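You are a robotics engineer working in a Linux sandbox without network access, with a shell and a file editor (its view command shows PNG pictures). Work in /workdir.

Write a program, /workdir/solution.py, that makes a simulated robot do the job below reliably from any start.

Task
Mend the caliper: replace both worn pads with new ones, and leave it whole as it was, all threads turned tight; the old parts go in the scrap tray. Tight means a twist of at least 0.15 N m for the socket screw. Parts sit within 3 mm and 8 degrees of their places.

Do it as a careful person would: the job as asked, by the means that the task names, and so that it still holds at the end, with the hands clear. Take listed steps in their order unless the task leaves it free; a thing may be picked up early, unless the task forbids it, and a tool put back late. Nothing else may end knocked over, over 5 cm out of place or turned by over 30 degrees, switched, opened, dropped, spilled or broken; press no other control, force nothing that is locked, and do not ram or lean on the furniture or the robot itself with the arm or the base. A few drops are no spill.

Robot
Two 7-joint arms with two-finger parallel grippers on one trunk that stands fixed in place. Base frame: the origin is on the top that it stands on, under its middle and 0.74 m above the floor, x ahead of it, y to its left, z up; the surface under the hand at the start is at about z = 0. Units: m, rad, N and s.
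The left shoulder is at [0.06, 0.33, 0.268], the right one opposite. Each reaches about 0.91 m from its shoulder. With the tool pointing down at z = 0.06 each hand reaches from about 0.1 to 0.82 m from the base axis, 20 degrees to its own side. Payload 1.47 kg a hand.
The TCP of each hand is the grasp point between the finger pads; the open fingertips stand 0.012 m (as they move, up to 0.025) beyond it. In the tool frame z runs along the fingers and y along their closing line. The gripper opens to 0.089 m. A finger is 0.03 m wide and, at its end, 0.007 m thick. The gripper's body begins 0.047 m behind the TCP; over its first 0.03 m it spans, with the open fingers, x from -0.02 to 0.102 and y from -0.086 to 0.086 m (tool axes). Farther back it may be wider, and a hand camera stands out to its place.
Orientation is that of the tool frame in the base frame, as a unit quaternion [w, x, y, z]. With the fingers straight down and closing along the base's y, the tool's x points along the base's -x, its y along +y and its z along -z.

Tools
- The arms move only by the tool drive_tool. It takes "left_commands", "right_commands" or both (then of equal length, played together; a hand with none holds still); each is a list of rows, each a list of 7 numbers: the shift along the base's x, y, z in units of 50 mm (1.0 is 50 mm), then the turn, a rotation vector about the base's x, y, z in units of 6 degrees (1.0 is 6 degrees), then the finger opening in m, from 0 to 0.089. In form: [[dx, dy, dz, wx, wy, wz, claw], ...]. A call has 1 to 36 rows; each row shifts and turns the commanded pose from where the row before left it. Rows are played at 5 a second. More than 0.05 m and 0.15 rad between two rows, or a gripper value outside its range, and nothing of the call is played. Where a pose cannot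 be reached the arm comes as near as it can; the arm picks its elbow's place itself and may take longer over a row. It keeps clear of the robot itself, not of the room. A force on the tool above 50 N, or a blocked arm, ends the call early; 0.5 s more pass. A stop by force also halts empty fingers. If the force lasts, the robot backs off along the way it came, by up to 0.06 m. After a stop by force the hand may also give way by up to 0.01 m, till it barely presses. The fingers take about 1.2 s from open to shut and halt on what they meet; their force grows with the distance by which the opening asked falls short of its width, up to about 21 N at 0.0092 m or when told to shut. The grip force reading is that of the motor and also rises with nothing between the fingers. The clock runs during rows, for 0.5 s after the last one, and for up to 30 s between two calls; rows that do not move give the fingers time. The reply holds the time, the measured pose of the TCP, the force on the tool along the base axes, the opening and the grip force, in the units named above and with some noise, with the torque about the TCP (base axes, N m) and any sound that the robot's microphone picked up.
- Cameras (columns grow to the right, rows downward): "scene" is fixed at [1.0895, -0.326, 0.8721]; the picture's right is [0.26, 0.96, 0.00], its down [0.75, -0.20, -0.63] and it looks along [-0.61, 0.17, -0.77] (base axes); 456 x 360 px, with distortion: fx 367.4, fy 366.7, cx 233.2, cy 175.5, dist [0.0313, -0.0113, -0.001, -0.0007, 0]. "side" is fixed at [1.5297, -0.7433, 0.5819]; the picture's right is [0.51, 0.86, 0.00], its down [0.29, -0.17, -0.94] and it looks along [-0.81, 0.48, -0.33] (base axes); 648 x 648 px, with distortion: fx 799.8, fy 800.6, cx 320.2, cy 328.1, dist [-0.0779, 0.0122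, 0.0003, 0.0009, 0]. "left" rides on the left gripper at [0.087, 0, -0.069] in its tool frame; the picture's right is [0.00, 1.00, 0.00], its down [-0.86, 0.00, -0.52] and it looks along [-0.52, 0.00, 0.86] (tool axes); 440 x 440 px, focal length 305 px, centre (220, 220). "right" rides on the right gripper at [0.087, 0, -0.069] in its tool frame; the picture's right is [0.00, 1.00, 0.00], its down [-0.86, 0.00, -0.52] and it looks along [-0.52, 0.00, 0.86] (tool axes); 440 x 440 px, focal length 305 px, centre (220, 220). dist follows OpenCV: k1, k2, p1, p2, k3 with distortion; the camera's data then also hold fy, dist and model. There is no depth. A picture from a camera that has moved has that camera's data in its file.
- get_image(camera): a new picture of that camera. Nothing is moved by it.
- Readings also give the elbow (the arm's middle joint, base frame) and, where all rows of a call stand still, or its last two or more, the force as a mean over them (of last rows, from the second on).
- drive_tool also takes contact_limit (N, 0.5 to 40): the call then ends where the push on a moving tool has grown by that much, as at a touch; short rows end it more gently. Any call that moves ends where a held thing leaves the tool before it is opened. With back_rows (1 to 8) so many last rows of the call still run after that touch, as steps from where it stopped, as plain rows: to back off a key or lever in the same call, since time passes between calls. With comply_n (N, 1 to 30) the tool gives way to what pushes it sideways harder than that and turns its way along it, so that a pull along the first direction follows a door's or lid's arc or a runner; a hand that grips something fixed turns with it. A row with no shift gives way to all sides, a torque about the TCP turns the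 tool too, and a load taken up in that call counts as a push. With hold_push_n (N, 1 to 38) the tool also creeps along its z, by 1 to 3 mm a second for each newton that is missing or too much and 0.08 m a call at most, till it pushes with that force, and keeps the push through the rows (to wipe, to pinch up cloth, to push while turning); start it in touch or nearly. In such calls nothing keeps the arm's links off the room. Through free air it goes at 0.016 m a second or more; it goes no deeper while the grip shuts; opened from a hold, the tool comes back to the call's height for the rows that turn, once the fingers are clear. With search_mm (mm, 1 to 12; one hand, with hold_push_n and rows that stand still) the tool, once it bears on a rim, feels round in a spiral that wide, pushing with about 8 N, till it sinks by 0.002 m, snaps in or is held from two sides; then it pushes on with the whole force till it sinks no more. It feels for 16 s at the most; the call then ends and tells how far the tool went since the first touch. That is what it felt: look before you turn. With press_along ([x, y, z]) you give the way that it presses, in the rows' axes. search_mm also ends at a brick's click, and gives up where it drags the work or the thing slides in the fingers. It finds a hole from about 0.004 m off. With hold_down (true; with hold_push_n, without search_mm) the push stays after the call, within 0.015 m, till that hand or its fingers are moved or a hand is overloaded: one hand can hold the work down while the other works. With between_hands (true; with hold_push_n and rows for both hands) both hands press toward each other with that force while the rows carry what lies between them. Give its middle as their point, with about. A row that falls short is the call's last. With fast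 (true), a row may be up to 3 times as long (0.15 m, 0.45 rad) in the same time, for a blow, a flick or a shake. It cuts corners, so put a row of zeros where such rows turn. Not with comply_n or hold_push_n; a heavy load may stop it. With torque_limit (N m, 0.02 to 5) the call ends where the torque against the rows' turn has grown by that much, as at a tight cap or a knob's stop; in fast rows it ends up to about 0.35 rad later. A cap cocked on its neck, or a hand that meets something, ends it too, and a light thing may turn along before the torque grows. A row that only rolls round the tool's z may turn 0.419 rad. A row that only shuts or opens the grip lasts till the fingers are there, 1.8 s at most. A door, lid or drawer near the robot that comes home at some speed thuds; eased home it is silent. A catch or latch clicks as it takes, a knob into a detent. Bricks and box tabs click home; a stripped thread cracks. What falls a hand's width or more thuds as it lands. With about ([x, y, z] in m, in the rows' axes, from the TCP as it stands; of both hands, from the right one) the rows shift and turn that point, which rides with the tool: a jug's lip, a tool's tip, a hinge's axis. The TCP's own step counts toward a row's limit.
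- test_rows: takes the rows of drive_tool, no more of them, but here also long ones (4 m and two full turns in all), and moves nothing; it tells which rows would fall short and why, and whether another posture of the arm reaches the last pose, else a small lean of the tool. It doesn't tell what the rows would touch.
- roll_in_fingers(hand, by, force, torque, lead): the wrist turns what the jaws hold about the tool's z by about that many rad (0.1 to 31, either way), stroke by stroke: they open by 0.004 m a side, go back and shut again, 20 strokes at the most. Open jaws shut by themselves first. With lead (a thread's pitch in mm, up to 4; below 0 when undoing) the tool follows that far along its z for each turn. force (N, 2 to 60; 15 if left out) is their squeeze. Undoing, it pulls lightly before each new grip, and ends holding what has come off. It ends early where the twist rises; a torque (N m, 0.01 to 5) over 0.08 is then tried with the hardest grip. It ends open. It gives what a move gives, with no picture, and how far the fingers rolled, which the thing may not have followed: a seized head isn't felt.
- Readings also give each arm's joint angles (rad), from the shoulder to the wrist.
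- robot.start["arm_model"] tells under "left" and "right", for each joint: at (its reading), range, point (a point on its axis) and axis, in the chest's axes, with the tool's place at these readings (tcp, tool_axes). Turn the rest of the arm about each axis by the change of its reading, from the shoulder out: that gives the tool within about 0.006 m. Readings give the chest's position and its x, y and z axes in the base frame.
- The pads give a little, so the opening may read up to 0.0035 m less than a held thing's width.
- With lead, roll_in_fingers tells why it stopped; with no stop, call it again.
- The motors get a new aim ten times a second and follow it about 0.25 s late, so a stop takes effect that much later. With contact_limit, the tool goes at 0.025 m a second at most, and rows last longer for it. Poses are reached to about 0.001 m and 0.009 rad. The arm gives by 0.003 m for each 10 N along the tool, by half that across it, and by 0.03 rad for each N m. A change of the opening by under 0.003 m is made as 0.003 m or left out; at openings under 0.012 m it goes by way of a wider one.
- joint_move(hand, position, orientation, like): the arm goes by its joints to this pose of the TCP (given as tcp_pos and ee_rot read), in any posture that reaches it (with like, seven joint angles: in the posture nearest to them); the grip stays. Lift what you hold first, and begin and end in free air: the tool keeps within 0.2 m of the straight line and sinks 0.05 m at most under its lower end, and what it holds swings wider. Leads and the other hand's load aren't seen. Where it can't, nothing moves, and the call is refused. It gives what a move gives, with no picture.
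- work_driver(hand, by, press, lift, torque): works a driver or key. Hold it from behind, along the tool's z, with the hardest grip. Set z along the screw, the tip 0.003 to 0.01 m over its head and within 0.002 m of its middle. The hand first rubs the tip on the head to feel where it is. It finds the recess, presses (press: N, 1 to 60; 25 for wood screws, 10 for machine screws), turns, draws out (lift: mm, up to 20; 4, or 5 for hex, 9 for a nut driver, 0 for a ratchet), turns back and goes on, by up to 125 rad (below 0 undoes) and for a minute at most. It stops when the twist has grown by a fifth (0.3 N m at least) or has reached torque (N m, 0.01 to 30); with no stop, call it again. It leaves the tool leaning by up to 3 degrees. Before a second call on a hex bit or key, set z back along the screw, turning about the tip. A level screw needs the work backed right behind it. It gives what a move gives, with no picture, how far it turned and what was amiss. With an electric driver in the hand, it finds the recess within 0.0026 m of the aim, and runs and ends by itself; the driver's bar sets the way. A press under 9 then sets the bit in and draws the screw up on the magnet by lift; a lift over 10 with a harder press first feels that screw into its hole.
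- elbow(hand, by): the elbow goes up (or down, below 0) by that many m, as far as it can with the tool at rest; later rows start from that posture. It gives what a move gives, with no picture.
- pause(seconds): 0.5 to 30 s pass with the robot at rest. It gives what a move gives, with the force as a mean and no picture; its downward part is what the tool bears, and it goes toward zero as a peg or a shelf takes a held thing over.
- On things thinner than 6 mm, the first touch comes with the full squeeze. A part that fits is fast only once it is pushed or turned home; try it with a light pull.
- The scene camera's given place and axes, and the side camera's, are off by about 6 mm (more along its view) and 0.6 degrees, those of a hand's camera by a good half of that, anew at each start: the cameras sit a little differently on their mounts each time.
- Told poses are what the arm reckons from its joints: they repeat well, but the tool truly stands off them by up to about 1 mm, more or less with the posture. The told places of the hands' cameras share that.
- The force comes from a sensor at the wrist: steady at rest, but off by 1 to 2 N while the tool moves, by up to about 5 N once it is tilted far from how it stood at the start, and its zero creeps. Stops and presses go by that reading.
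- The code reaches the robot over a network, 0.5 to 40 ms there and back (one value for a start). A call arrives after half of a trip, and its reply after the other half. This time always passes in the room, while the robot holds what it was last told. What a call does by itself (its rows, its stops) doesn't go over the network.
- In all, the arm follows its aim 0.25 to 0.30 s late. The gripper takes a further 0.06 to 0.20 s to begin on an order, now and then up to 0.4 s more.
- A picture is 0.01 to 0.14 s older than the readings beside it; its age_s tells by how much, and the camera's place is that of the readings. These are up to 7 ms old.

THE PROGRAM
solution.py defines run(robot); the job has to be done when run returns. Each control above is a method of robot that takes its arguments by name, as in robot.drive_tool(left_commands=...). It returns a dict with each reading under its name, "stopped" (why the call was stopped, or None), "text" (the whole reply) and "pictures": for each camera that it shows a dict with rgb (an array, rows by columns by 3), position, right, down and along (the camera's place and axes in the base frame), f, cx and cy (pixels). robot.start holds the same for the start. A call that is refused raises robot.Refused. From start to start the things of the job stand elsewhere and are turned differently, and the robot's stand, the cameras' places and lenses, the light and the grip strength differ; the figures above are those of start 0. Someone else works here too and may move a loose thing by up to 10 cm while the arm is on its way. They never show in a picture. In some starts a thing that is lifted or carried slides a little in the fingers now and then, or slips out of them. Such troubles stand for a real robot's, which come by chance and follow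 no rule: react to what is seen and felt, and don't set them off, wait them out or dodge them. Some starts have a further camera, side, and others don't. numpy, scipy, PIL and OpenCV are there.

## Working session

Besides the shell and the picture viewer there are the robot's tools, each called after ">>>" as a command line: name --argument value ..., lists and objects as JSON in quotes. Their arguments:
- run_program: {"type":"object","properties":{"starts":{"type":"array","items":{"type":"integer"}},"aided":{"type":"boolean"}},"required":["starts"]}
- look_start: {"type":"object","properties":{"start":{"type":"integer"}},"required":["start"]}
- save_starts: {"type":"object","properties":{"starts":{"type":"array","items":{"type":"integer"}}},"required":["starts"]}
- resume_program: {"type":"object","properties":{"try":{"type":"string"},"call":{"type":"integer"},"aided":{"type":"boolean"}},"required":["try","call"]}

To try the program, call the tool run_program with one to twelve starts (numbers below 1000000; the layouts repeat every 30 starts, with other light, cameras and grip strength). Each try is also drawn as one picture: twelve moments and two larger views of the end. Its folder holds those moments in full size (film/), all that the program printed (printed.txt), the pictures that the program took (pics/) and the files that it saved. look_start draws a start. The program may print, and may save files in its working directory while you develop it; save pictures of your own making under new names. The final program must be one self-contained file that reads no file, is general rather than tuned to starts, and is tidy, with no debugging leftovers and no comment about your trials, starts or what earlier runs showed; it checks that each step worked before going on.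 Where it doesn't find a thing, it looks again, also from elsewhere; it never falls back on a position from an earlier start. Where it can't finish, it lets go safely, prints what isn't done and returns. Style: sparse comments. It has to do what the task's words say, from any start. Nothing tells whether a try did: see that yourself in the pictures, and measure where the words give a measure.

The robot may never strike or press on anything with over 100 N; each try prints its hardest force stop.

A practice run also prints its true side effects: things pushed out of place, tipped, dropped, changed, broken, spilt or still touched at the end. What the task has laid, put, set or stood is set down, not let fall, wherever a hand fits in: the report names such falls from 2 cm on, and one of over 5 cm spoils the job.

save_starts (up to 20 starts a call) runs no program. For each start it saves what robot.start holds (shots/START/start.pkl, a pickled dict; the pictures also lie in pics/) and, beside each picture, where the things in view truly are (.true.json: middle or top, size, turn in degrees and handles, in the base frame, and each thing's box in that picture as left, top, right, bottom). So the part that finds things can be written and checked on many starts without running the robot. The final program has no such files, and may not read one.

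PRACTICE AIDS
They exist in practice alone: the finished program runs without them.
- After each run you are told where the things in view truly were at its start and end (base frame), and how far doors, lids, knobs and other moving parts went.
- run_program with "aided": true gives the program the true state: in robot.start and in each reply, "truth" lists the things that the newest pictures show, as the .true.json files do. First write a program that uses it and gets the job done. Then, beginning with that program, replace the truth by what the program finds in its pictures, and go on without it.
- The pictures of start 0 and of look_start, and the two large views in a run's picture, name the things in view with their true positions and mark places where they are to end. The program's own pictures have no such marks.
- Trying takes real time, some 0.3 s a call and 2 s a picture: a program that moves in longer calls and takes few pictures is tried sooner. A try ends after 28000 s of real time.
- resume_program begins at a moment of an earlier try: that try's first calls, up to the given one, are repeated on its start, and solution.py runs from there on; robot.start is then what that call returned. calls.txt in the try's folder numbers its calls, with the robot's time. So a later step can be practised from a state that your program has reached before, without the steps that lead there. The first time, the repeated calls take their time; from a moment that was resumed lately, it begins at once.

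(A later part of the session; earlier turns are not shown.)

```bash
cd /workdir && wc -l src/* && cat src/65_keeping.py
```

```text
   118 src/10_head.py
   171 src/20_shapes.py
   244 src/30_vision.py
   190 src/40_arm.py
   296 src/50_bench.py
   294 src/60_handling.py
   278 src/65_keeping.py
   238 src/70_screws.py
   154 src/80_job.py
  1983 total

# ---------------------------------------------------------------- parts that have gone astray

# pairs of faces to pinch: their middle (mm), the axis across them, their distance (mm) and a cost
PAD_FACES = [((0, 0, 61), 0, 30, 0.2), ((0, 0, 61), 1, 5, 0.5), ((0, 0, 34), 2, 68, 0),
             ((-33, 0, 26), 2, 52, 0.5), ((33, 0, 26), 2, 52, 0.5)]
FACES = {
    NEW_PAD: PAD_FACES + [((0, 9, 40), 0, 84, 0)],
    WORN_PAD: PAD_FACES,
    KEY: [((0, 0, 85), 0, 70, 0), ((0, 0, 85), 1, 18, 0), ((-22, 0, 85), 2, 20, 0.5), ((22, 0, 85), 2, 20, 0.5),
          ((0, 0, 55), 0, 6, 2), ((0, 0, 20), 0, 6, 3), ((0, 0, 20), 1, 6, 3)],
    SPRING: [((0, 0, 11), 0, 35, 0), ((0, -3, 16), 0, 35, 0.5), ((0, 3, 16), 0, 35, 0.5), ((0, 0, 12), 1, 10.5, 0.3),
             ((0, 0, 0.4), 0, 80, 0.3), ((0, 0, 9), 2, 18, 1), ((-32, 0, 0.4), 1, 13, 2), ((32, 0, 0.4), 1, 13, 2)],
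    BAR: [((0, y, 10), 0, 24, abs(y) / 40) for y in (0, -25, 25)] + [((0, 0, 10), 2, 19.5, 0.3)],
    SCREW: [((0, 0, 4), 0, 13, 0), ((0, 0, 4), 1, 13, 0), ((0, 0, -15), 0, 8, 3), ((0, 0, -15), 1, 8, 3)],
}
# the ways to lie, in degrees from upright, and the angles to let go at on the way back to upright, the best first
RESTS = {NEW_PAD: (-15, -90, 90), WORN_PAD: (-90, 90), KEY: (86, 180), SPRING: (0, 90, 180), BAR: (0, 90, 180),
         SCREW: (83, 180)}
STOPS = {NEW_PAD: (-90, -50, -18, 90), WORN_PAD: (-90, 90), KEY: (86, -86, 60, -60),
         SPRING: (18, -18, 90, -90, 115, -115), BAR: (35, -35, 122, -122), SCREW: (83, -83, 120, -120)}


def tumbled(shape, middle, angles, step):
    """Poses of a shape with its middle at a point, tipped by each of the angles and facing every way."""
    return [T @ pose(R=shape.lying(angle)[:3, :3]) @ pose(-shape.middle)
            for T in yawed(pose(middle), np.arange(0, 360, step)) for angle in angles]


class Keeper(Handler):
    """Finds parts that were dropped or knocked, and gives each part a safe place."""

    def free_places(self, part, angle=0, wide=False):
        """Clear places, each with a cost, for a part tipped by angle or, with None, as it is.

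        They lie among the things or, if wide, also between them and the robot, so surely on the bench."""
        centre, cell = self.things['caliper'].pose[:3, 3] * [1, 1, 0], 0.005

        def cells(points):
            return np.clip((points - centre)[..., :2] / cell + 150, 0, 299).astype(np.int32)

        prints = [cells(at(B, CORNERS * half)) for B, half in self.boxes(part)]
        bench = cv2.convexHull(np.vstack(prints + [cells(arm.shoulder) for arm in self.arms if wide]))
        free = cv2.dilate(cv2.fillConvexPoly(np.zeros((300, 300), np.uint8), bench, 1), np.ones((7, 7)))
        for corners in prints + [cells(at(B, CORNERS * half)) for B, half in TRUNK + ARM_BASES]:
            cv2.fillConvexPoly(free, cv2.convexHull(corners), 0)
        gaps = cv2.distanceTransform(free, cv2.DIST_L2, 5) * cell
        spots, places = centre + grid(X, Y, 0.4, 0.02), []
        rest = part.shape.resting(part.pose if angle is None else flat(0, 0, yaw_of(part.pose)) @ part.shape.lying(angle))
        for swing in rad(np.arange(-180, 180, 30)):
            T = flat(0, 0, swing) @ rest
            under = cells(spots[:, None] + at(T, part.shape.edges[::4, :3]))
            gap = gaps[under[..., 1], under[..., 0]].min(1)
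            costs = norm(spots - centre, axis=1) + 12 * np.maximum(0.05 - gap, 0) + 0.05 * abs(swing)
            places += [(costs[k], pose(spots[k]) @ T) for k in np.argsort(costs)[:25] if gap[k] > 0.015]
        return places

    def tray_places(self, tilts):
        """Ways to rest a pad on its lower edge in the tray, tilted so far that it lies down gently."""
        tray = self.things['tray']
        others = [at(t.pose, t.shape.middle) for t in self.things.values() if t.base is tray]
        places = []
        for quarter, face, tilt, back in itertools.product(range(4), (0, 1), tilts, (-0.068, -0.034, 0)):
            foot = tray.pose @ flat(0, 0, quarter * np.pi / 2, 0.004) @ pose((0, back, 0))
            middle = at(foot, Y * 0.034)
            stacked = any(norm((middle - other)[:2]) < 0.062 for other in others)
            T = foot @ pose(Z * (0.003 + 0.003 * (1 - face) + 0.01 * stacked)) @ spin(X * -rad(tilt))
            cost = max(56 - tilt, 0) / 40 + 0.5 * stacked + 0.4 * (back == -0.034)
            places.append((cost, T @ flat(0, 0, face * np.pi)))
        return places

    def pad_seats(self, pad, base, seats):
        """Those of the seats in base that hold no other pad."""
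        pads = [t for t in self.things.values() if t.shape in (NEW_PAD, WORN_PAD) and t is not pad and t.base is base]
        return [seat for seat in seats if all(norm((base.pose @ seat - t.pose)[:3, 3]) > 0.025 for t in pads)]

    def homes(self, part):
        """Where a part may wait: places (cost, pose) by the thing that takes it there, or None for the bench."""
        caliper, tray, holder, rack = (self.things[name] for name in ('caliper', 'tray', 'holder', 'rack'))
        if part.shape is WORN_PAD:
            return {tray: self.tray_places((90, 75, 56, 40, 20))}
        if part.shape is KEY:
            angles = np.arange(0, 360, 30)
            costs = 1.5 * (angles % 180 > 0) + np.abs(np.sin(rad(angles)))
            return {holder: list(zip(costs, yawed(holder.pose @ KEY_IN_HOLDER, angles)))}
        if part.shape is SCREW:
            return {caliper: [(0, T) for T in yawed(caliper.pose @ part.seats[0][1], np.arange(0, 360, 30))]}
        if part.shape is NEW_PAD:
            slots = PADS_IN_RACK + [spin(Z * np.pi) @ T for T in PADS_IN_RACK]
            return {base: [(0, base.pose @ T) for T in self.pad_seats(part, base, seats)]
                    for base, seats in ((caliper, NEW_PAD_SEATS), (rack, slots))}
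        return {None: self.free_places(part)[::4]}

    def stops(self, part):
        """Places to lay a part down another way round, best where the hand can then lean in from its top end."""
        places = []
        for k, angle in enumerate(STOPS[part.shape] + (None,)):
            for cost, T in self.free_places(part, angle, True)[::7]:
                top, heading = at(T, np.array(FACES[part.shape][0][0]) * MM), np.arctan2(T[1, 2], T[0, 2])
                tool = flat(*top[:2], heading, 0.03) @ DOWN @ spin(Y * rad(58)) @ pose(Z * -0.02)
                if part is self.held or norm(gap_between(part.pose, T) / spread_of(100, 100, 50, 55, 55, 55)) > 1:
                    cramped = self.reaches(tool, GRIPS[part.shape][0]) is None
                    places.append((cost + 6 + 3 * k + 2 * cramped, T))
        return places + [(cost + 2, raised(T, 0.012)) for cost, T in places]

    def set_down(self, base, places):
        """Sets the held part down at the best of the places that its grip allows. True if there was one."""
        entry = 0.054 if base and base.shape is CALIPER else 0.037 if base else 0.02
        to_base = inv(base.pose) if base else np.eye(4)
        for _ in range(3):
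            hold = self.hold
            place = self.plan(self.held, places, [self.grasp._replace(tool=inv(hold))])[1]
            if place is None:
                break
            try:
                self.put(base, to_base @ place, entry, 0.008 if base else 0.014)
                return True
            except Trouble as trouble:
                trace('set_down', trouble)
                if not self.held:
                    raise
                self.rise(0.2, 0.01)
            if self.hold is hold:
                break
        return False

    def bring_home(self, part):
        """Sets the held part down where it may wait. If the grip does not allow that, it goes on the bench anyhow."""
        if not any(self.set_down(*home) for home in self.homes(part).items()):
            if not self.set_down(None, self.stops(part)):
                raise Trouble(f'there is no room to set the {part.name} down')
            part.lost = True

    def pinches(self, part):
        """Grips for a part however it lies: on each pair of its faces, as deep as the fingers get there."""
        found, obstacles = [], self.obstacles()
        for point, axis, width, cost in FACES[part.shape]:
            point, width = np.array(point) * MM, width * MM
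            claw = min(width + 0.009, OPEN)
            for way, lean, aside in itertools.product((1, -1), rad((0, -15, 15, -30, 30, -42, 42, -54, 54, -64, 64)),
                                                      (0, -7, 7, -11, 11, -13.5, 13.5)):
                y = way * part.pose[:3, axis]
                if abs(y[2]) > 0.75:
                    break
                x = np.cross(y, -Z) / norm(np.cross(y, -Z))
                tips = pose(at(part.pose, point), np.c_[x, y, np.cross(x, y)]) @ spin(Y * lean) @ pose(X * aside * MM)
                depths = (depth for depth in (8, 5, 3, 1.5, 0) if clearance(
                    balls_at(tips @ pose(Z * (depth * MM - tip_at(claw))), hand_balls(claw)), obstacles) > 0.4 * MM)
                for depth in itertools.islice(depths, 2):
                    tool = inv(part.pose) @ tips @ pose(Z * (depth * MM - tip_at(width)))
                    effort = cost + 0.15 * (8 - depth) + 0.003 * aside ** 2 + 0.3 * abs(lean)
                    found.append(Grip(tool, point, width, claw, effort))
        return found

    def ground(self, points):
        """How high the known things reach over each point."""
        boxes = self.boxes(self.things['leaflet'])
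        local, halves = in_boxes(boxes, points)
        tops = np.array([B[2, 3] + np.abs(B[2, :3]) @ half for B, half in boxes])
        return ((np.abs(local[:, :2]) < halves[:, :2]).all(1) * tops[:, None]).max(0)

    def spot(self, part, centre, span, views):
        """The best fit of a part in one of its seats or lying near centre: its merit, edge share, pose and base."""
        shape, others = part.shape, self.boxes()
        props = others + placed(self.things['bar'].pose, LOOSE_HEADS) * (shape is not BAR)
        twins = [t.pose for t in self.things.values() if t.shape is shape and not t.lost]
        single = [view.without(grown([b for T in twins for b in placed(T, shape.boxes)], MM)) for view in views]
        bare = [view.without(grown(others, 2 * MM)) for view in views]
        shifts = grid(X, Y, span, 0.006)
        shifts[:, 2] = self.ground(centre + shifts)
        starts, fits = [], [(0, 0, part.pose, None)]

        def note(T, share, level, base=None):
            points = np.c_[at(T, shape.edges[:, :3]), np.zeros(len(shape.edges))]
            if base or clearance(points, others + [BENCH]) > -0.003 and (level or clearance(points, props) < 0.006):
                score = scan(shape, [T], np.zeros((1, 3)), views if share > 0.7 and not base else single, others, MM)[0]
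                fits.append((score + share + 0.05 * bool(base) - 0.2 * (not level), share, T, base))

        for base, seat in part.seats:
            poses = yawed(base.pose @ seat, np.arange(-90, 90, 3) if shape is KEY else [0])
            if norm((poses[0][:3, 3] - centre)[:2]) < span + 0.05:
                _, T = scan(shape, poses, grid(X, Y, MM, MM), views, others)
                note(*refine(shape, T, views, spread_of(1.5, 1.5, 0.7, 2, 0.7, 1.5), others), True, base)
        for angle, on_bench in itertools.product(RESTS[shape], (True, False)):
            some = shifts[(shifts[:, 2] == 0) == on_bench]
            if len(some):
                poses = [T @ shape.lying(angle) for T in yawed(pose(centre), np.arange(0, 360, 12))]
                starts.append(scan(shape, poses, some, bare if on_bench else single, blur=4 * MM))
                _, T = search(shape, starts[-1][1:], single, 0.006, others)
                note(*refine(shape, T, views, STANDING, others), on_bench)
        if max(fit[0] for fit in fits) < 1.25:
            poses = tumbled(shape, at(max(starts, key=lambda start: start[0])[1], shape.middle), range(0, 360, 24), 15)
            cube = np.vstack([grid(X, Y, 0.024, 0.006) + Z * z * MM for z in (-18, -9, 0, 9)])
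            starts += [scan(shape, poses, cube, some, blur=4 * MM) for some in [single, views][:1 + bool(twins)]]
            for top, angle in itertools.product([at(T, shape.middle) + Z * 0.01 for T in twins], RESTS[shape]):
                if norm((top - centre)[:2]) < span:
                    starts.append(scan(shape, tumbled(shape, top, [angle], 6), grid(X, Y, 0.051, 0.003), views, blur=1.5 * MM))
        if norm((part.pose[:3, 3] - centre)[:2]) < 0.1:
            leans = [nudged(T, np.r_[0, 0, 0, lean]) for lean in grid(X, Y, 0.4, 0.2) if norm(lean) < 0.45
                     for T in yawed(part.pose, np.arange(0, 180, 15) if shape is KEY else (0, -15, 15))]
            falls = np.outer(np.arange(-0.03, part.pose[2, 3] + 0.003, 0.003), -Z)
            starts += [scan(shape, poses, falls, single, others, 4 * MM) for poses in ([part.pose], leans)]
        for _, start in starts:
            note(*climb(shape, start, views, others), False)
        trace('spot', part.name, [(round(float(f[0]), 2), round(float(f[1]), 2)) for f in fits])
        return max(fits, key=lambda fit: fit[0])

    def survey(self, point, distance):
        """Views of a point from three sides. Notes where a falling part has knocked the loose things round it."""
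        views = []
        for _ in range(3):
            views += filter(None, [self.look(point, distance, views)])
        for thing in self.things.values():
            if thing.base or thing.lost or thing.shape in (CALIPER, LEAFLET) or norm(thing.pose[:3, 3] - point) > 0.17:
                continue
            shape, others = thing.shape, self.boxes(thing)
            _, share = refine(shape, thing.pose, views, IN_PLACE, others)
            if share < 0.5:
                _, T = search(shape, yawed(thing.pose, np.arange(-64, 65, 8)), views, 0.1, others)
                T, better = refine(shape, T, views, STANDING, others)
                trace('survey', thing.name, share, better, gap_between(thing.pose, T))
                if better > max(share + 0.15, 0.5):
                    self.shift(thing, T)
        return views

    def hunt(self, part):
        """Looks for a lost part from several sides, first where it was last and then all round."""
        last, best = at(part.pose, part.shape.middle) * [1, 1, 0], (0.9, 0, None, None)
        self.arm.grip(OPEN)
        for shift in sorted(grid(X, Y, 0.18, 0.18), key=norm):
            merit, _, T, _ = self.spot(part, last + shift, 0.15, self.survey(last + shift + Z * 0.03, 0.32))
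            if merit > 0.75:
                middle = at(T, part.shape.middle)
                fit = self.spot(part, middle * [1, 1, 0], 0.084, self.survey(middle, 0.22))
                best = max(best, fit, key=lambda fit: fit[0])
                trace('hunt', part.name, fit[0], fit[1], fit[3] and fit[3].name, at(fit[2], part.shape.middle), np.round(fit[2][:3, :3].T, 2).tolist())
            if best[0] > 1.25 or best[1] > 0.78:
                break
        if best[2] is None:
            raise Trouble(f'the {part.name} is lost')
        part.pose, part.base, part.lost = best[2], best[3], False
        tray = self.things['tray']
        if part.shape is WORN_PAD and np.abs(at(inv(tray.pose) @ part.pose, part.shape.middle)).max() < 0.07:
            part.base = tray

    def in_order(self, part):
        """Whether a thing is in a seat, or stands where the fingers can take it as usual."""
        if part.base or part.shape not in GRIPS:
            return True
        base, seat = part.seats[0]
        places = [(0, T) for T in yawed(base.pose @ seat, (0, 180))]
        return part.shape in (BAR, SPRING) and upright(part.pose) and self.plan(part, places, GRIPS[part.shape])[0]

    def restore(self, part):
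        """Finds a part if it is lost and, grip by grip, stands it up where it may wait."""
        for _ in range(7):
            if part.lost:
                self.hunt(part)
            if part is not self.held:
                if self.in_order(part):
                    return
                self.take(part, lambda: sum(self.homes(part).values(), self.stops(part)), self.pinches(part))
                self.gauge(self.arm.view())
            self.bring_home(part)
        raise Trouble(f'the {part.name} could not be stood up again')

    def recover(self):
        """Sets down what the hand holds and puts all parts in order."""
        self.rise(np.clip(self.arm.aim[2, 3] + 0.08, 0.2, 0.31), 0.01)
        for part in sorted(self.things.values(), key=lambda part: part is not self.held):
            if part not in self.strays:
                self.restore(part)

    def leave_strays(self):
        """Gives up on worn pads that are out of the caliper but can't be got into the tray. True if there are any."""
        pads = {t for t in self.things.values() if t.shape is WORN_PAD and not t.base} - self.strays - {self.held}
        self.strays |= pads
        return bool(pads)
```

```bash
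cd /workdir && cat lg.sh && ./lg.sh 071_start224 200 | tail -150
```

```text
#!/bin/bash
# condensed log
grep -v -e '> stopped.*TOUCH' -e '   drawn' -e 'TRUE \(leaflet\|brake cal\|pad holder\|scrap tray\|key holder\)' $(ls runs/$1/log.txt runs/$1/printed.txt 2>/dev/null | head -1) | sed -E 's/ \[0\.[0-9]+, 0\.[0-9]+, 0\.[0-9]+\]$//; s/stopped in row [0-9]+ \(\w+ hand\): TOUCHu/T/; s/  +/ /g' | cut -c1-${2:-170}
[543 1010s] spot key [(0.0, 0.0), (0.65, 0.24), (0.65, 0.24), (0.69, 0.38), (0.74, 0.36)]
[543 1010s] hunt key 0.7401 0.3551 None [ 0.5857 -0.5059 0.0831] [[0.94, 0.35, 0.0], [0.35, -0.94, -0.0], [0.0, 0.0, -1.0]]
[543 1010s] travel False 2
[545 1015s] travel False 2
[547 1019s] travel False 2
[549 1022s] spot key [(0.0, 0.0), (0.47, 0.21), (0.47, 0.21), (0.23, 0.16), (0.44, 0.19), (0.2, 0.15), (0.35, 0.28), (0.71, 0.35), (0.91, 0.46)]
[549 1022s] travel False 2
[551 1027s] travel False 2
[553 1030s] travel False 2
[555 1033s] spot key [(0.0, 0.0), (0.51, 0.17), (0.51, 0.17), (0.73, 0.42), (0.65, 0.28)]
[555 1033s] hunt key 0.7336 0.4229 None [ 0.5752 -0.4685 0.0422] [[0.93, 0.36, 0.0], [-0.02, 0.06, 1.0], [0.36, -0.93, 0.07]]
[555 1033s] travel False 2
[557 1038s] travel False 2
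[559 1040s] travel False 2
[561 1045s] spot key [(0.0, 0.0), (0.52, 0.25), (0.52, 0.25), (0.33, 0.24), (0.58, 0.32), (0.44, 0.33), (0.93, 0.57), (0.31, 0.38), (0.75, 0.39)]
[561 1045s] travel False 2
[563 1050s] travel False 2
[565 1052s] travel False 2
[567 1057s] spot key [(0.0, 0.0), (0.2, 0.15)]
[567 1057s] hunt key 0.2016 0.1496 None [ 0.7853 -0.3027 0.0474] [[0.67, -0.75, 0.0], [-0.75, -0.67, 0.0], [-0.0, -0.0, -1.0]]
[567 1057s] travel False 2
[569 1061s] travel False 2
[571 1064s] travel False 2
[573 1066s] spot key [(0.0, 0.0), (0.39, 0.15), (0.39, 0.15), (0.37, 0.26), (0.31, 0.21)]
[573 1066s] travel False 2
[575 1071s] travel False 2
[577 1074s] travel False 2
[579 1078s] spot key [(0.0, 0.0), (0.47, 0.36), (0.18, 0.13)]
[579 1078s] travel False 2
[581 1082s] travel False 1
[583 1083s] travel False 2
[585 1084s] spot key [(0.0, 0.0), (0.48, 0.36), (0.11, 0.21), (0.08, 0.15)]
[585 1084s] travel False 2
[587 1090s] travel False 2
[589 1093s] travel False 2
[591 1098s] spot key [(0.0, 0.0), (0.39, 0.28), (0.23, 0.3), (0.26, 0.19), (0.12, 0.21), (0.38, 0.43)]
[591 1098s] travel False 2
[593 1102s] travel False 2
[595 1104s] travel False 2
[597 1107s] spot key [(0.0, 0.0), (0.38, 0.3), (0.18, 0.12)]
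[597 1107s] take key 0.07 [0. 0.54 0.84] [0.5133 0.068 0.0033]
[597 1107s] travel False 2
[600 1118s] locate key 0.2147 [ 4.4 9.5 -0.3 0.3 -2.1 -33.2]
[600 1118s] searched key 0.1377 [ 13.2 -53.7 0.5 0.4 0.1 -839.2]
[601 1120s] travel False 2
[603 1122s] searched key 0.5412 [ -1.3 5.5 0. -1.4 -0.1 146.5]
[603 1122s] travel False 2
[605 1125s] searched key 0.6 [ -3.5 4.1 -0.1 1.7 -1.3 105.8]
[605 1125s] travel False 2
[608 1130s] locate key 0.1875 [ 0.1 0.2 -0.1 0.2 -0.9 31.7]
[608 1130s] searched key 0.1406 [ 51.3 -133.1 -0. -0. -0.1 -838.1]
[609 1132s] travel False 2
[611 1134s] searched key 0.7458 [-12.2 -6. 0. -0.7 -1.8 -1.3]
[611 1134s] travel False 2
[615 1142s] missed None 0.0524 [-0.4 -0. -1.7 2.9 -0.2 -1.1] [-0.2 1.09 2.29]
[618 1145s] take key 0.07 [0. 0.54 0.84] [0.4264 0.1142 0.0033]
[618 1145s] travel False 1
[620 1151s] locate key 0.2316 [-0.3 0. -0.3 -0.4 0.3 37.2]
[620 1151s] searched key 0.3795 [ 35.3 -60.2 -0. -0.1 -0.5 -819. ]
[621 1152s] travel False 2
[623 1154s] searched key 0.5588 [ 14.3 -8.8 0. 2.1 -0.5 -195.4]
[623 1154s] travel False 2
[626 1158s] locate key 0.2589 [-0.5 -0.5 -0.1 -0. 0.2 1. ]
[626 1158s] searched key 0.2302 [ 12. -114.2 -0.1 0.1 0.1 -819. ]
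[627 1159s] travel False 2
[629 1162s] searched key 0.6271 [-14.4 -1.5 0. 2.1 -0.8 39.3]
[629 1162s] travel False 2
[633 1169s] <drive_tool> stopped in row 1 (right hand): the held thing left the tool; the comma
[633 1169s] missed stopped in row 1 (right hand): the held thing left the tool; the comma 0.0 [-4.1 -1.1 -9.5 5.4 5.2 -5.1] [-0.27 1.02 5.61]
[636 1173s] take key 0.07 [ 0. -0.63 0.78] [0.4475 0.1563 0.0153]
[636 1173s] travel False 2
[638 1182s] locate key 0.3537 [-6.7 9.1 -0.4 -0. -0.3 32.9]
[638 1182s] searched key 0.4235 [ 54.1 -42. 0.2 0.4 -0.1 813.7]
[639 1183s] travel False 2
[641 1186s] searched key 0.4645 [ 60.4 -29.7 0. 1.1 -0.5 595.7]
[641 1186s] travel False 2
[643 1189s] searched key 0.434 [ 77.6 -59.1 -0.1 -0.1 -0.7 -507.8]
[643 1189s] travel False 2
[645 1195s] searched key 0.4323 [ 29.3 -22.5 0. 0.1 0.4 2344.7]
[645 1195s] TROUBLE the key is not where it was
[646 1197s] travel False 1
[648 1198s] travel False 2
[650 1201s] travel False 2
[652 1204s] survey holder 0.1257 0.9184 [-31.4 -8.9 0.7 0.3 0.1 -69.3]
[652 1204s] spot key [(0.0, 0.0), (0.26, 0.15), (0.26, 0.15), (0.75, 0.35), (0.93, 0.46)]
[652 1204s] travel False 2
[654 1210s] travel False 2
[657 1215s] travel False 2
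[659 1218s] spot key [(0.0, 0.0), (0.22, 0.12), (0.22, 0.12), (0.66, 0.3), (0.4, 0.26), (0.76, 0.34), (0.21, 0.25)]
[659 1218s] hunt key 0.7613 0.3383 None [ 0.6477 -0.5657 0.0482] [[-0.94, 0.35, -0.01], [0.35, 0.94, 0.0], [0.01, -0.0, -1.0]]
[659 1218s] travel False 2
[661 1224s] travel False 2
[663 1226s] travel False 2
[665 1230s] spot key [(0.0, 0.0), (0.26, 0.15), (0.26, 0.15), (0.38, 0.28), (0.23, 0.3), (0.32, 0.21), (0.12, 0.2)]
[665 1230s] travel False 2
[667 1235s] travel False 2
[669 1238s] travel False 2
[671 1240s] spot key [(0.0, 0.0), (0.34, 0.21), (0.34, 0.21), (0.97, 0.55), (0.76, 0.31)]
[671 1240s] travel False 2
[674 1247s] travel False 2
[677 1252s] travel False 1
[679 1252s] spot key [(0.0, 0.0), (0.69, 0.35), (0.84, 0.71), (0.58, 0.23), (0.54, 0.44)]
[679 1252s] hunt key 0.8442 0.7052 None [ 0.7509 -0.4735 0.0604] [[-0.99, 0.11, -0.0], [-0.01, -0.07, 1.0], [0.11, 0.99, 0.07]]
[680 1257s] travel False 2
[682 1259s] travel False 2
[684 1262s] travel False 2
[686 1265s] spot key [(0.0, 0.0), (0.31, 0.19), (0.31, 0.19), (0.28, 0.19)]
[686 1265s] travel False 2
[688 1271s] travel False 2
[690 1274s] travel False 2
[692 1280s] spot key [(0.0, 0.0), (0.81, 0.47), (0.37, 0.31), (0.52, 0.23), (0.31, 0.38)]
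[692 1280s] travel False 2
[695 1285s] travel False 2
[698 1290s] travel False 2
[701 1294s] spot key [(0.0, 0.0), (0.4, 0.12), (0.42, 0.31), (0.7, 0.31), (0.32, 0.27), (0.52, 0.37)]
[701 1294s] hunt key 0.6973 0.3101 None [ 0.6501 -0.5697 0.0479] [[0.92, -0.39, -0.01], [-0.39, -0.92, -0.0], [-0.0, 0.0, -1.0]]
[702 1298s] travel False 2
[704 1300s] travel False 2
[706 1303s] travel False 2
[708 1306s] spot key [(0.0, 0.0), (0.31, 0.23), (0.13, 0.09)]
[708 1306s] travel False 2
[712 1312s] travel False 2
[716 1318s] travel False 2
[719 1321s] spot key [(0.0, 0.0), (0.16, 0.24), (0.19, 0.15), (0.25, 0.32)]
[719 1321s] travel False 2
[721 1326s] travel False 2
[723 1329s] travel False 2
[725 1333s] spot key [(0.0, 0.0), (0.61, 0.3), (0.42, 0.15), (0.56, 0.39)]
[725 1333s] travel False 2
[727 1337s] travel False 2
[729 1340s] travel False 2
[731 1342s] spot key [(0.0, 0.0), (0.38, 0.28), (0.44, 0.4), (0.26, 0.19), (0.51, 0.47)]
[731 1342s] TROUBLE the key is lost
[731 1342s] Traceback (most recent call last):
 File "solution.py", line 2048, in dev_run
 trace('=====', k, name); _LAST['step'] = k; job.attempt(step); save_state(job, k + 1)
 ~~~~~~~~~~~^^^^^^
 File "solution.py", line 1949, in attempt
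 self.recover()
 ~~~~~~~~~~~~^^
 File "solution.py", line 1585, in recover
 self.restore(part)
 ~~~~~~~~~~~~^^^^^^
 File "solution.py", line 1571, in restore
 self.hunt(part)
 ~~~~~~~~~^^^^^^
 File "solution.py", line 1553, in hunt
 raise Trouble(f'the {part.name} is lost')
<run_path>.Trouble: the key is lost
```

```bash
cd /workdir && ./lg.sh 071_start224 220 | grep -v travel | awk '{ if ($1 ~ /^\[[0-9]+$/) { n=substr($1,2)+0 } if (n>=130 && n<=300) print }' | head -120; ls runs/071_start224 | head -30
```

```text
[130 261s] BINDS True [ 0.3 0.3 -0.8] [-0.04 0.03 0. ] -0.0034
[132 265s] poised [-0.1926 0.5332 1.2037] [ 0. 0.3 -0.7] [-0.05 0. -0.02]
[133 270s] stroke [0.5393 0.9332 2.8225] [1.1 0.9 0.2] [ 0.02 -0.09 0. ] [ 0.436 -1.086] None
[135 274s] settle [ 0.7883 -0.5017 -1.2012]
[136 275s] poised [ 0.0672 -0.6154 -0.4986] [-0.4 0.3 -0.8] [-0.05 -0.06 0. ]
[137 280s] stroke [0.7149 0.7529 2.9247] [-1. -1.2 4.7] [-0.1 0.08 -0.03] [ 0.44 -1.084] None
[138 281s] BINDS True [-0.2 0. -0.6] [-0.02 -0.01 -0.02] -0.004
[140 285s] poised [0.3468 0.4859 0.5037] [ 0.1 0.5 -0.7] [-0.08 0.01 -0.03]
[141 289s] stroke [0.4768 0.5194 2.9232] [1.2 0.3 3.5] [ 0.04 -0.01 0.01] [ 0.438 -1.082] None
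[142 291s] BINDS True [ 0.3 0.2 -0.8] [-0.03 0.04 0. ] -0.0027
[144 295s] settle [-0.1465 -1.1722 -0.3001]
[145 296s] poised [-0.0151 -0.6626 0.1992] [-0.1 0.7 -0.8] [-0.12 -0.02 -0.03]
[146 300s] stroke [0.7161 0.4658 3.2237] [0.4 0.6 4.6] [-0.02 0.01 -0.02] [ 0.44 -1.082] None
[147 301s] BINDS True [-0.1 0.1 0.3] [-0.04 0.1 0. ] -0.0029
[149 306s] settle [0.6625 0.2618 0.496 ]
[150 307s] settle [ 0.2775 0.9926 -0.1039]
[151 308s] poised [0.4225 0.5074 0.3039] [-0.5 0.4 -0.9] [-0.08 -0.08 0. ]
[152 312s] stroke [0.7492 0.801 3.0234] [-0.9 0. 3.9] [-0.06 0.07 -0.03] [ 0.438 -1.08 ] None
[153 313s] BINDS True [-0.1 0.3 -0.7] [-0.04 -0.01 -0.02] -0.0016
[155 318s] settle [-0.6788 -1.1261 0.0976]
[156 318s] poised [ 0.5553 -0.1091 0.0032] [-0.3 0.3 -0.5] [-0.05 -0.04 0. ]
[157 323s] stroke [0.7879 0.8378 3.2219] [-1.4 0.7 5.3] [-0.01 0.16 -0.02] [ 0.44 -1.087] None
[158 324s] BINDS True [ 0.1 0. -0.5] [-0.01 0.02 0. ] -0.0032
[160 328s] poised [ 0.1688 0.1679 -0.0937] [-0.2 0.6 -1.2] [-0.11 -0.05 -0.01]
[161 332s] stroke [0.6203 0.917 3.5251] [0.1 0.1 4.8] [ 0.01 0.09 -0.01] [ 0.438 -1.082] None
[162 334s] BINDS True [ 0.3 0.5 -0.8] [-0.04 0.03 -0.01] -0.0028
[164 338s] poised [-0.3846 0.4385 0.1019] [-0.3 0.8 -0.5] [-0.12 -0.03 -0.02]
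[165 342s] stroke [0.6941 0.8491 3.7243] [0.8 1.2 4.9] [ 0.06 0.02 -0.01] [ 0.438 -1.087] None
[166 344s] BINDS True [ 0.1 0.1 -0.6] [-0.02 0.03 -0.01] -0.0028
[168 348s] poised [-0.3432 0.226 0.1024] [-0.4 0.3 -0.7] [-0.06 -0.06 0. ]
[169 352s] stroke [ 0.3518 -1.2608 11.7258] [-0.8 -0.7 4.4] [-0.12 0.1 0. ] [ 0.426 -1.08 ] None
[170 354s] BINDS True [ 0.1 0.1 -0.8] [0. 0.01 0. ] -0.0033
[173 361s] gauge wide 1 0.569 0.6842 [ 3.6 -3.7 0.4 -62.7 -52.3 1.9]
[173 361s] gauge wide 3 0.6842 0.7193 [ 3.3 -3.2 1.7 -55. -46.1 1.3]
[173 361s] gauge wide -12 0.7193 0.7826 [-12.4 16. 7.2 182.8 148.8 1.3]
[173 361s] gauge key 0.7826 [ 20.3 -0.8 7.2 -4.1 -235.7 1.5] 0.0179
[173 361s] SLID
[173 361s] locate caliper 0.9107 [ 0. 0.3 0.1 -0.2 0.6 -0.3]
[175 365s] gauge key 0.7826 [ 0.3 -0.1 0.7 0.1 -2.5 1.6] 0.0179
[175 365s] locate holder 0.7397 [-0.5 0. -0.2 -0.4 -0.3 -4.4]
[176 366s] settle [ 1.0387 -0.149 0.3123]
[178 369s] lowered key 0.0313 Tc [-0.2 -0.2 0.7] [ 0.4 -0.5 31.3 -1.2 2.1 -4. ]
[181 371s] gauge key 0.7826 [-0. -0.1 0.8 0.6 -1. 1.9] 0.0179
[181 371s] locate holder 0.6806 [ 0.3 0.1 -0.1 -0.1 -0.3 2.2]
[182 372s] settle [ 0.8158 -0.027 0.0259]
[184 374s] lowered key 0.031 Tc [-0.2 0.4 0.4] [ 0.8 -0.1 31. 2.2 -1.7 5. ]
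[187 376s] gauge key 0.8043 [ 0.3 -0.1 0.5 0.7 -2.4 0.6] 0.0179
[187 376s] locate holder 0.6812 [ 0.1 -0.1 -0.2 -0.4 -0.5 1.3]
[189 379s] lowered key 0.0313 Tc [-0.2 0.5 0.6] [ 0.7 0.2 31.3 3.9 -7.4 1.9]
[192 381s] gauge key 0.8125 [-0.3 -0.2 0.6 0.3 -1.4 2.2] 0.0179
[192 381s] locate holder 0.7397 [ 0.3 0.2 -0.1 -0.3 0.1 -0.4]
[193 382s] settle [ 1.1137 -0.1701 0.1729]
[194 383s] settle [0.4137 0.4299 0.6729]
[196 389s] lowered key -0.0032 None [ 0.3 0.5 -0.7] [ 1.3 0. -3.2 -7.3 7.7 -0.5]
[198 391s] take key 0.018 [-0.34 0. -0.94] [ 0.5854 -0.5042 0.0026]
[200 396s] locate holder 0.4422 [ -6.5 -1.5 0.2 4.2 -0.6 -75.8]
[200 396s] searched holder 0.4271 [ -6.6 -1.5 0.2 4.3 -1.2 -77.3]
[203 400s] searched holder 0.6143 [ -5.6 -1.3 -0.4 -1. -0.9 -75.6]
[203 400s] inspect key 0.3387 [ 3.1 -2.1 -0. 2.9 3.8 69.4]
[206 404s] locate holder 0.3802 [-1.2 0.2 0.4 3.7 -0.4 -0.5]
[206 404s] searched holder 0.4062 [-1.3 0.2 0.4 3.7 -1.7 -2.6]
[209 408s] searched holder 0.5955 [-0.3 0.3 -0.1 -0.9 0.8 1.3]
[209 408s] inspect key 0.2661 [ 1.3 -2.2 -0. 7.7 2.3 58.2]
[209 408s] TROUBLE the key is not in its place
[217 419s] spot key [(0.0, 0.0), (0.78, 0.33), (0.78, 0.33), (0.68, 0.42), (0.74, 0.42), (0.8, 0.42), (0.74, 0.4)]
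[223 431s] spot key [(0.0, 0.0), (0.63, 0.22), (0.63, 0.22), (0.68, 0.38), (0.74, 0.35)]
[223 431s] hunt key 0.7382 0.3504 None [ 0.589 -0.5073 0.083 ] [[-0.96, -0.28, 0.0], [-0.28, 0.96, -0.0], [-0.0, -0.0, -1.0]]
[229 444s] spot key [(0.0, 0.0), (1.03, 0.45), (1.03, 0.45), (0.32, 0.21), (0.2, 0.13), (0.28, 0.31), (0.71, 0.43), (0.39, 0.34)]
[235 458s] spot key [(0.0, 0.0), (0.65, 0.24), (0.65, 0.24), (0.77, 0.45), (0.75, 0.36)]
[235 458s] hunt key 0.7668 0.4497 None [ 0.5758 -0.4685 0.0422] [[0.95, 0.32, 0.0], [-0.02, 0.06, 1.0], [0.32, -0.94, 0.07]]
[241 470s] spot key [(0.0, 0.0), (0.49, 0.24), (0.49, 0.24), (0.5, 0.38), (0.45, 0.19), (0.22, 0.17), (0.33, 0.27), (0.85, 0.43), (0.53, 0.4)]
[247 481s] spot key [(0.0, 0.0), (0.47, 0.14), (0.47, 0.14), (0.7, 0.41), (0.65, 0.29)]
[247 481s] hunt key 0.6995 0.4104 None [ 0.5746 -0.4689 0.0418] [[0.93, 0.36, -0.0], [-0.02, 0.06, 1.0], [0.36, -0.93, 0.07]]
[253 494s] spot key [(0.0, 0.0), (0.5, 0.23), (0.5, 0.23), (0.32, 0.22), (0.53, 0.24), (0.89, 0.53), (0.69, 0.36)]
[259 508s] spot key [(0.0, 0.0), (0.23, 0.19)]
[259 508s] hunt key 0.2312 0.1872 None [ 0.7772 -0.2774 0.0475] [[-0.35, 0.94, -0.0], [0.94, 0.35, -0.0], [-0.0, -0.0, -1.0]]
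[265 516s] spot key [(0.0, 0.0), (0.44, 0.19), (0.44, 0.19), (0.37, 0.25), (0.28, 0.19), (0.33, 0.35)]
[271 526s] spot key [(0.0, 0.0), (0.34, 0.26), (0.16, 0.11)]
[277 533s] spot key [(0.0, 0.0), (0.61, 0.62), (-0.01, 0.11)]
[283 545s] spot key [(0.0, 0.0), (0.33, 0.24), (0.17, 0.27), (0.15, 0.11), (0.31, 0.34), (0.48, 0.49)]
[289 555s] spot key [(0.0, 0.0)]
[289 555s] TROUBLE the key is lost
[297 568s] spot key [(0.0, 0.0), (0.75, 0.31), (0.75, 0.31), (0.67, 0.4), (0.78, 0.41), (0.64, 0.26)]
calls.txt
film
film.png
log.txt
pics
printed.txt
solution.py
state_021.pkl
```

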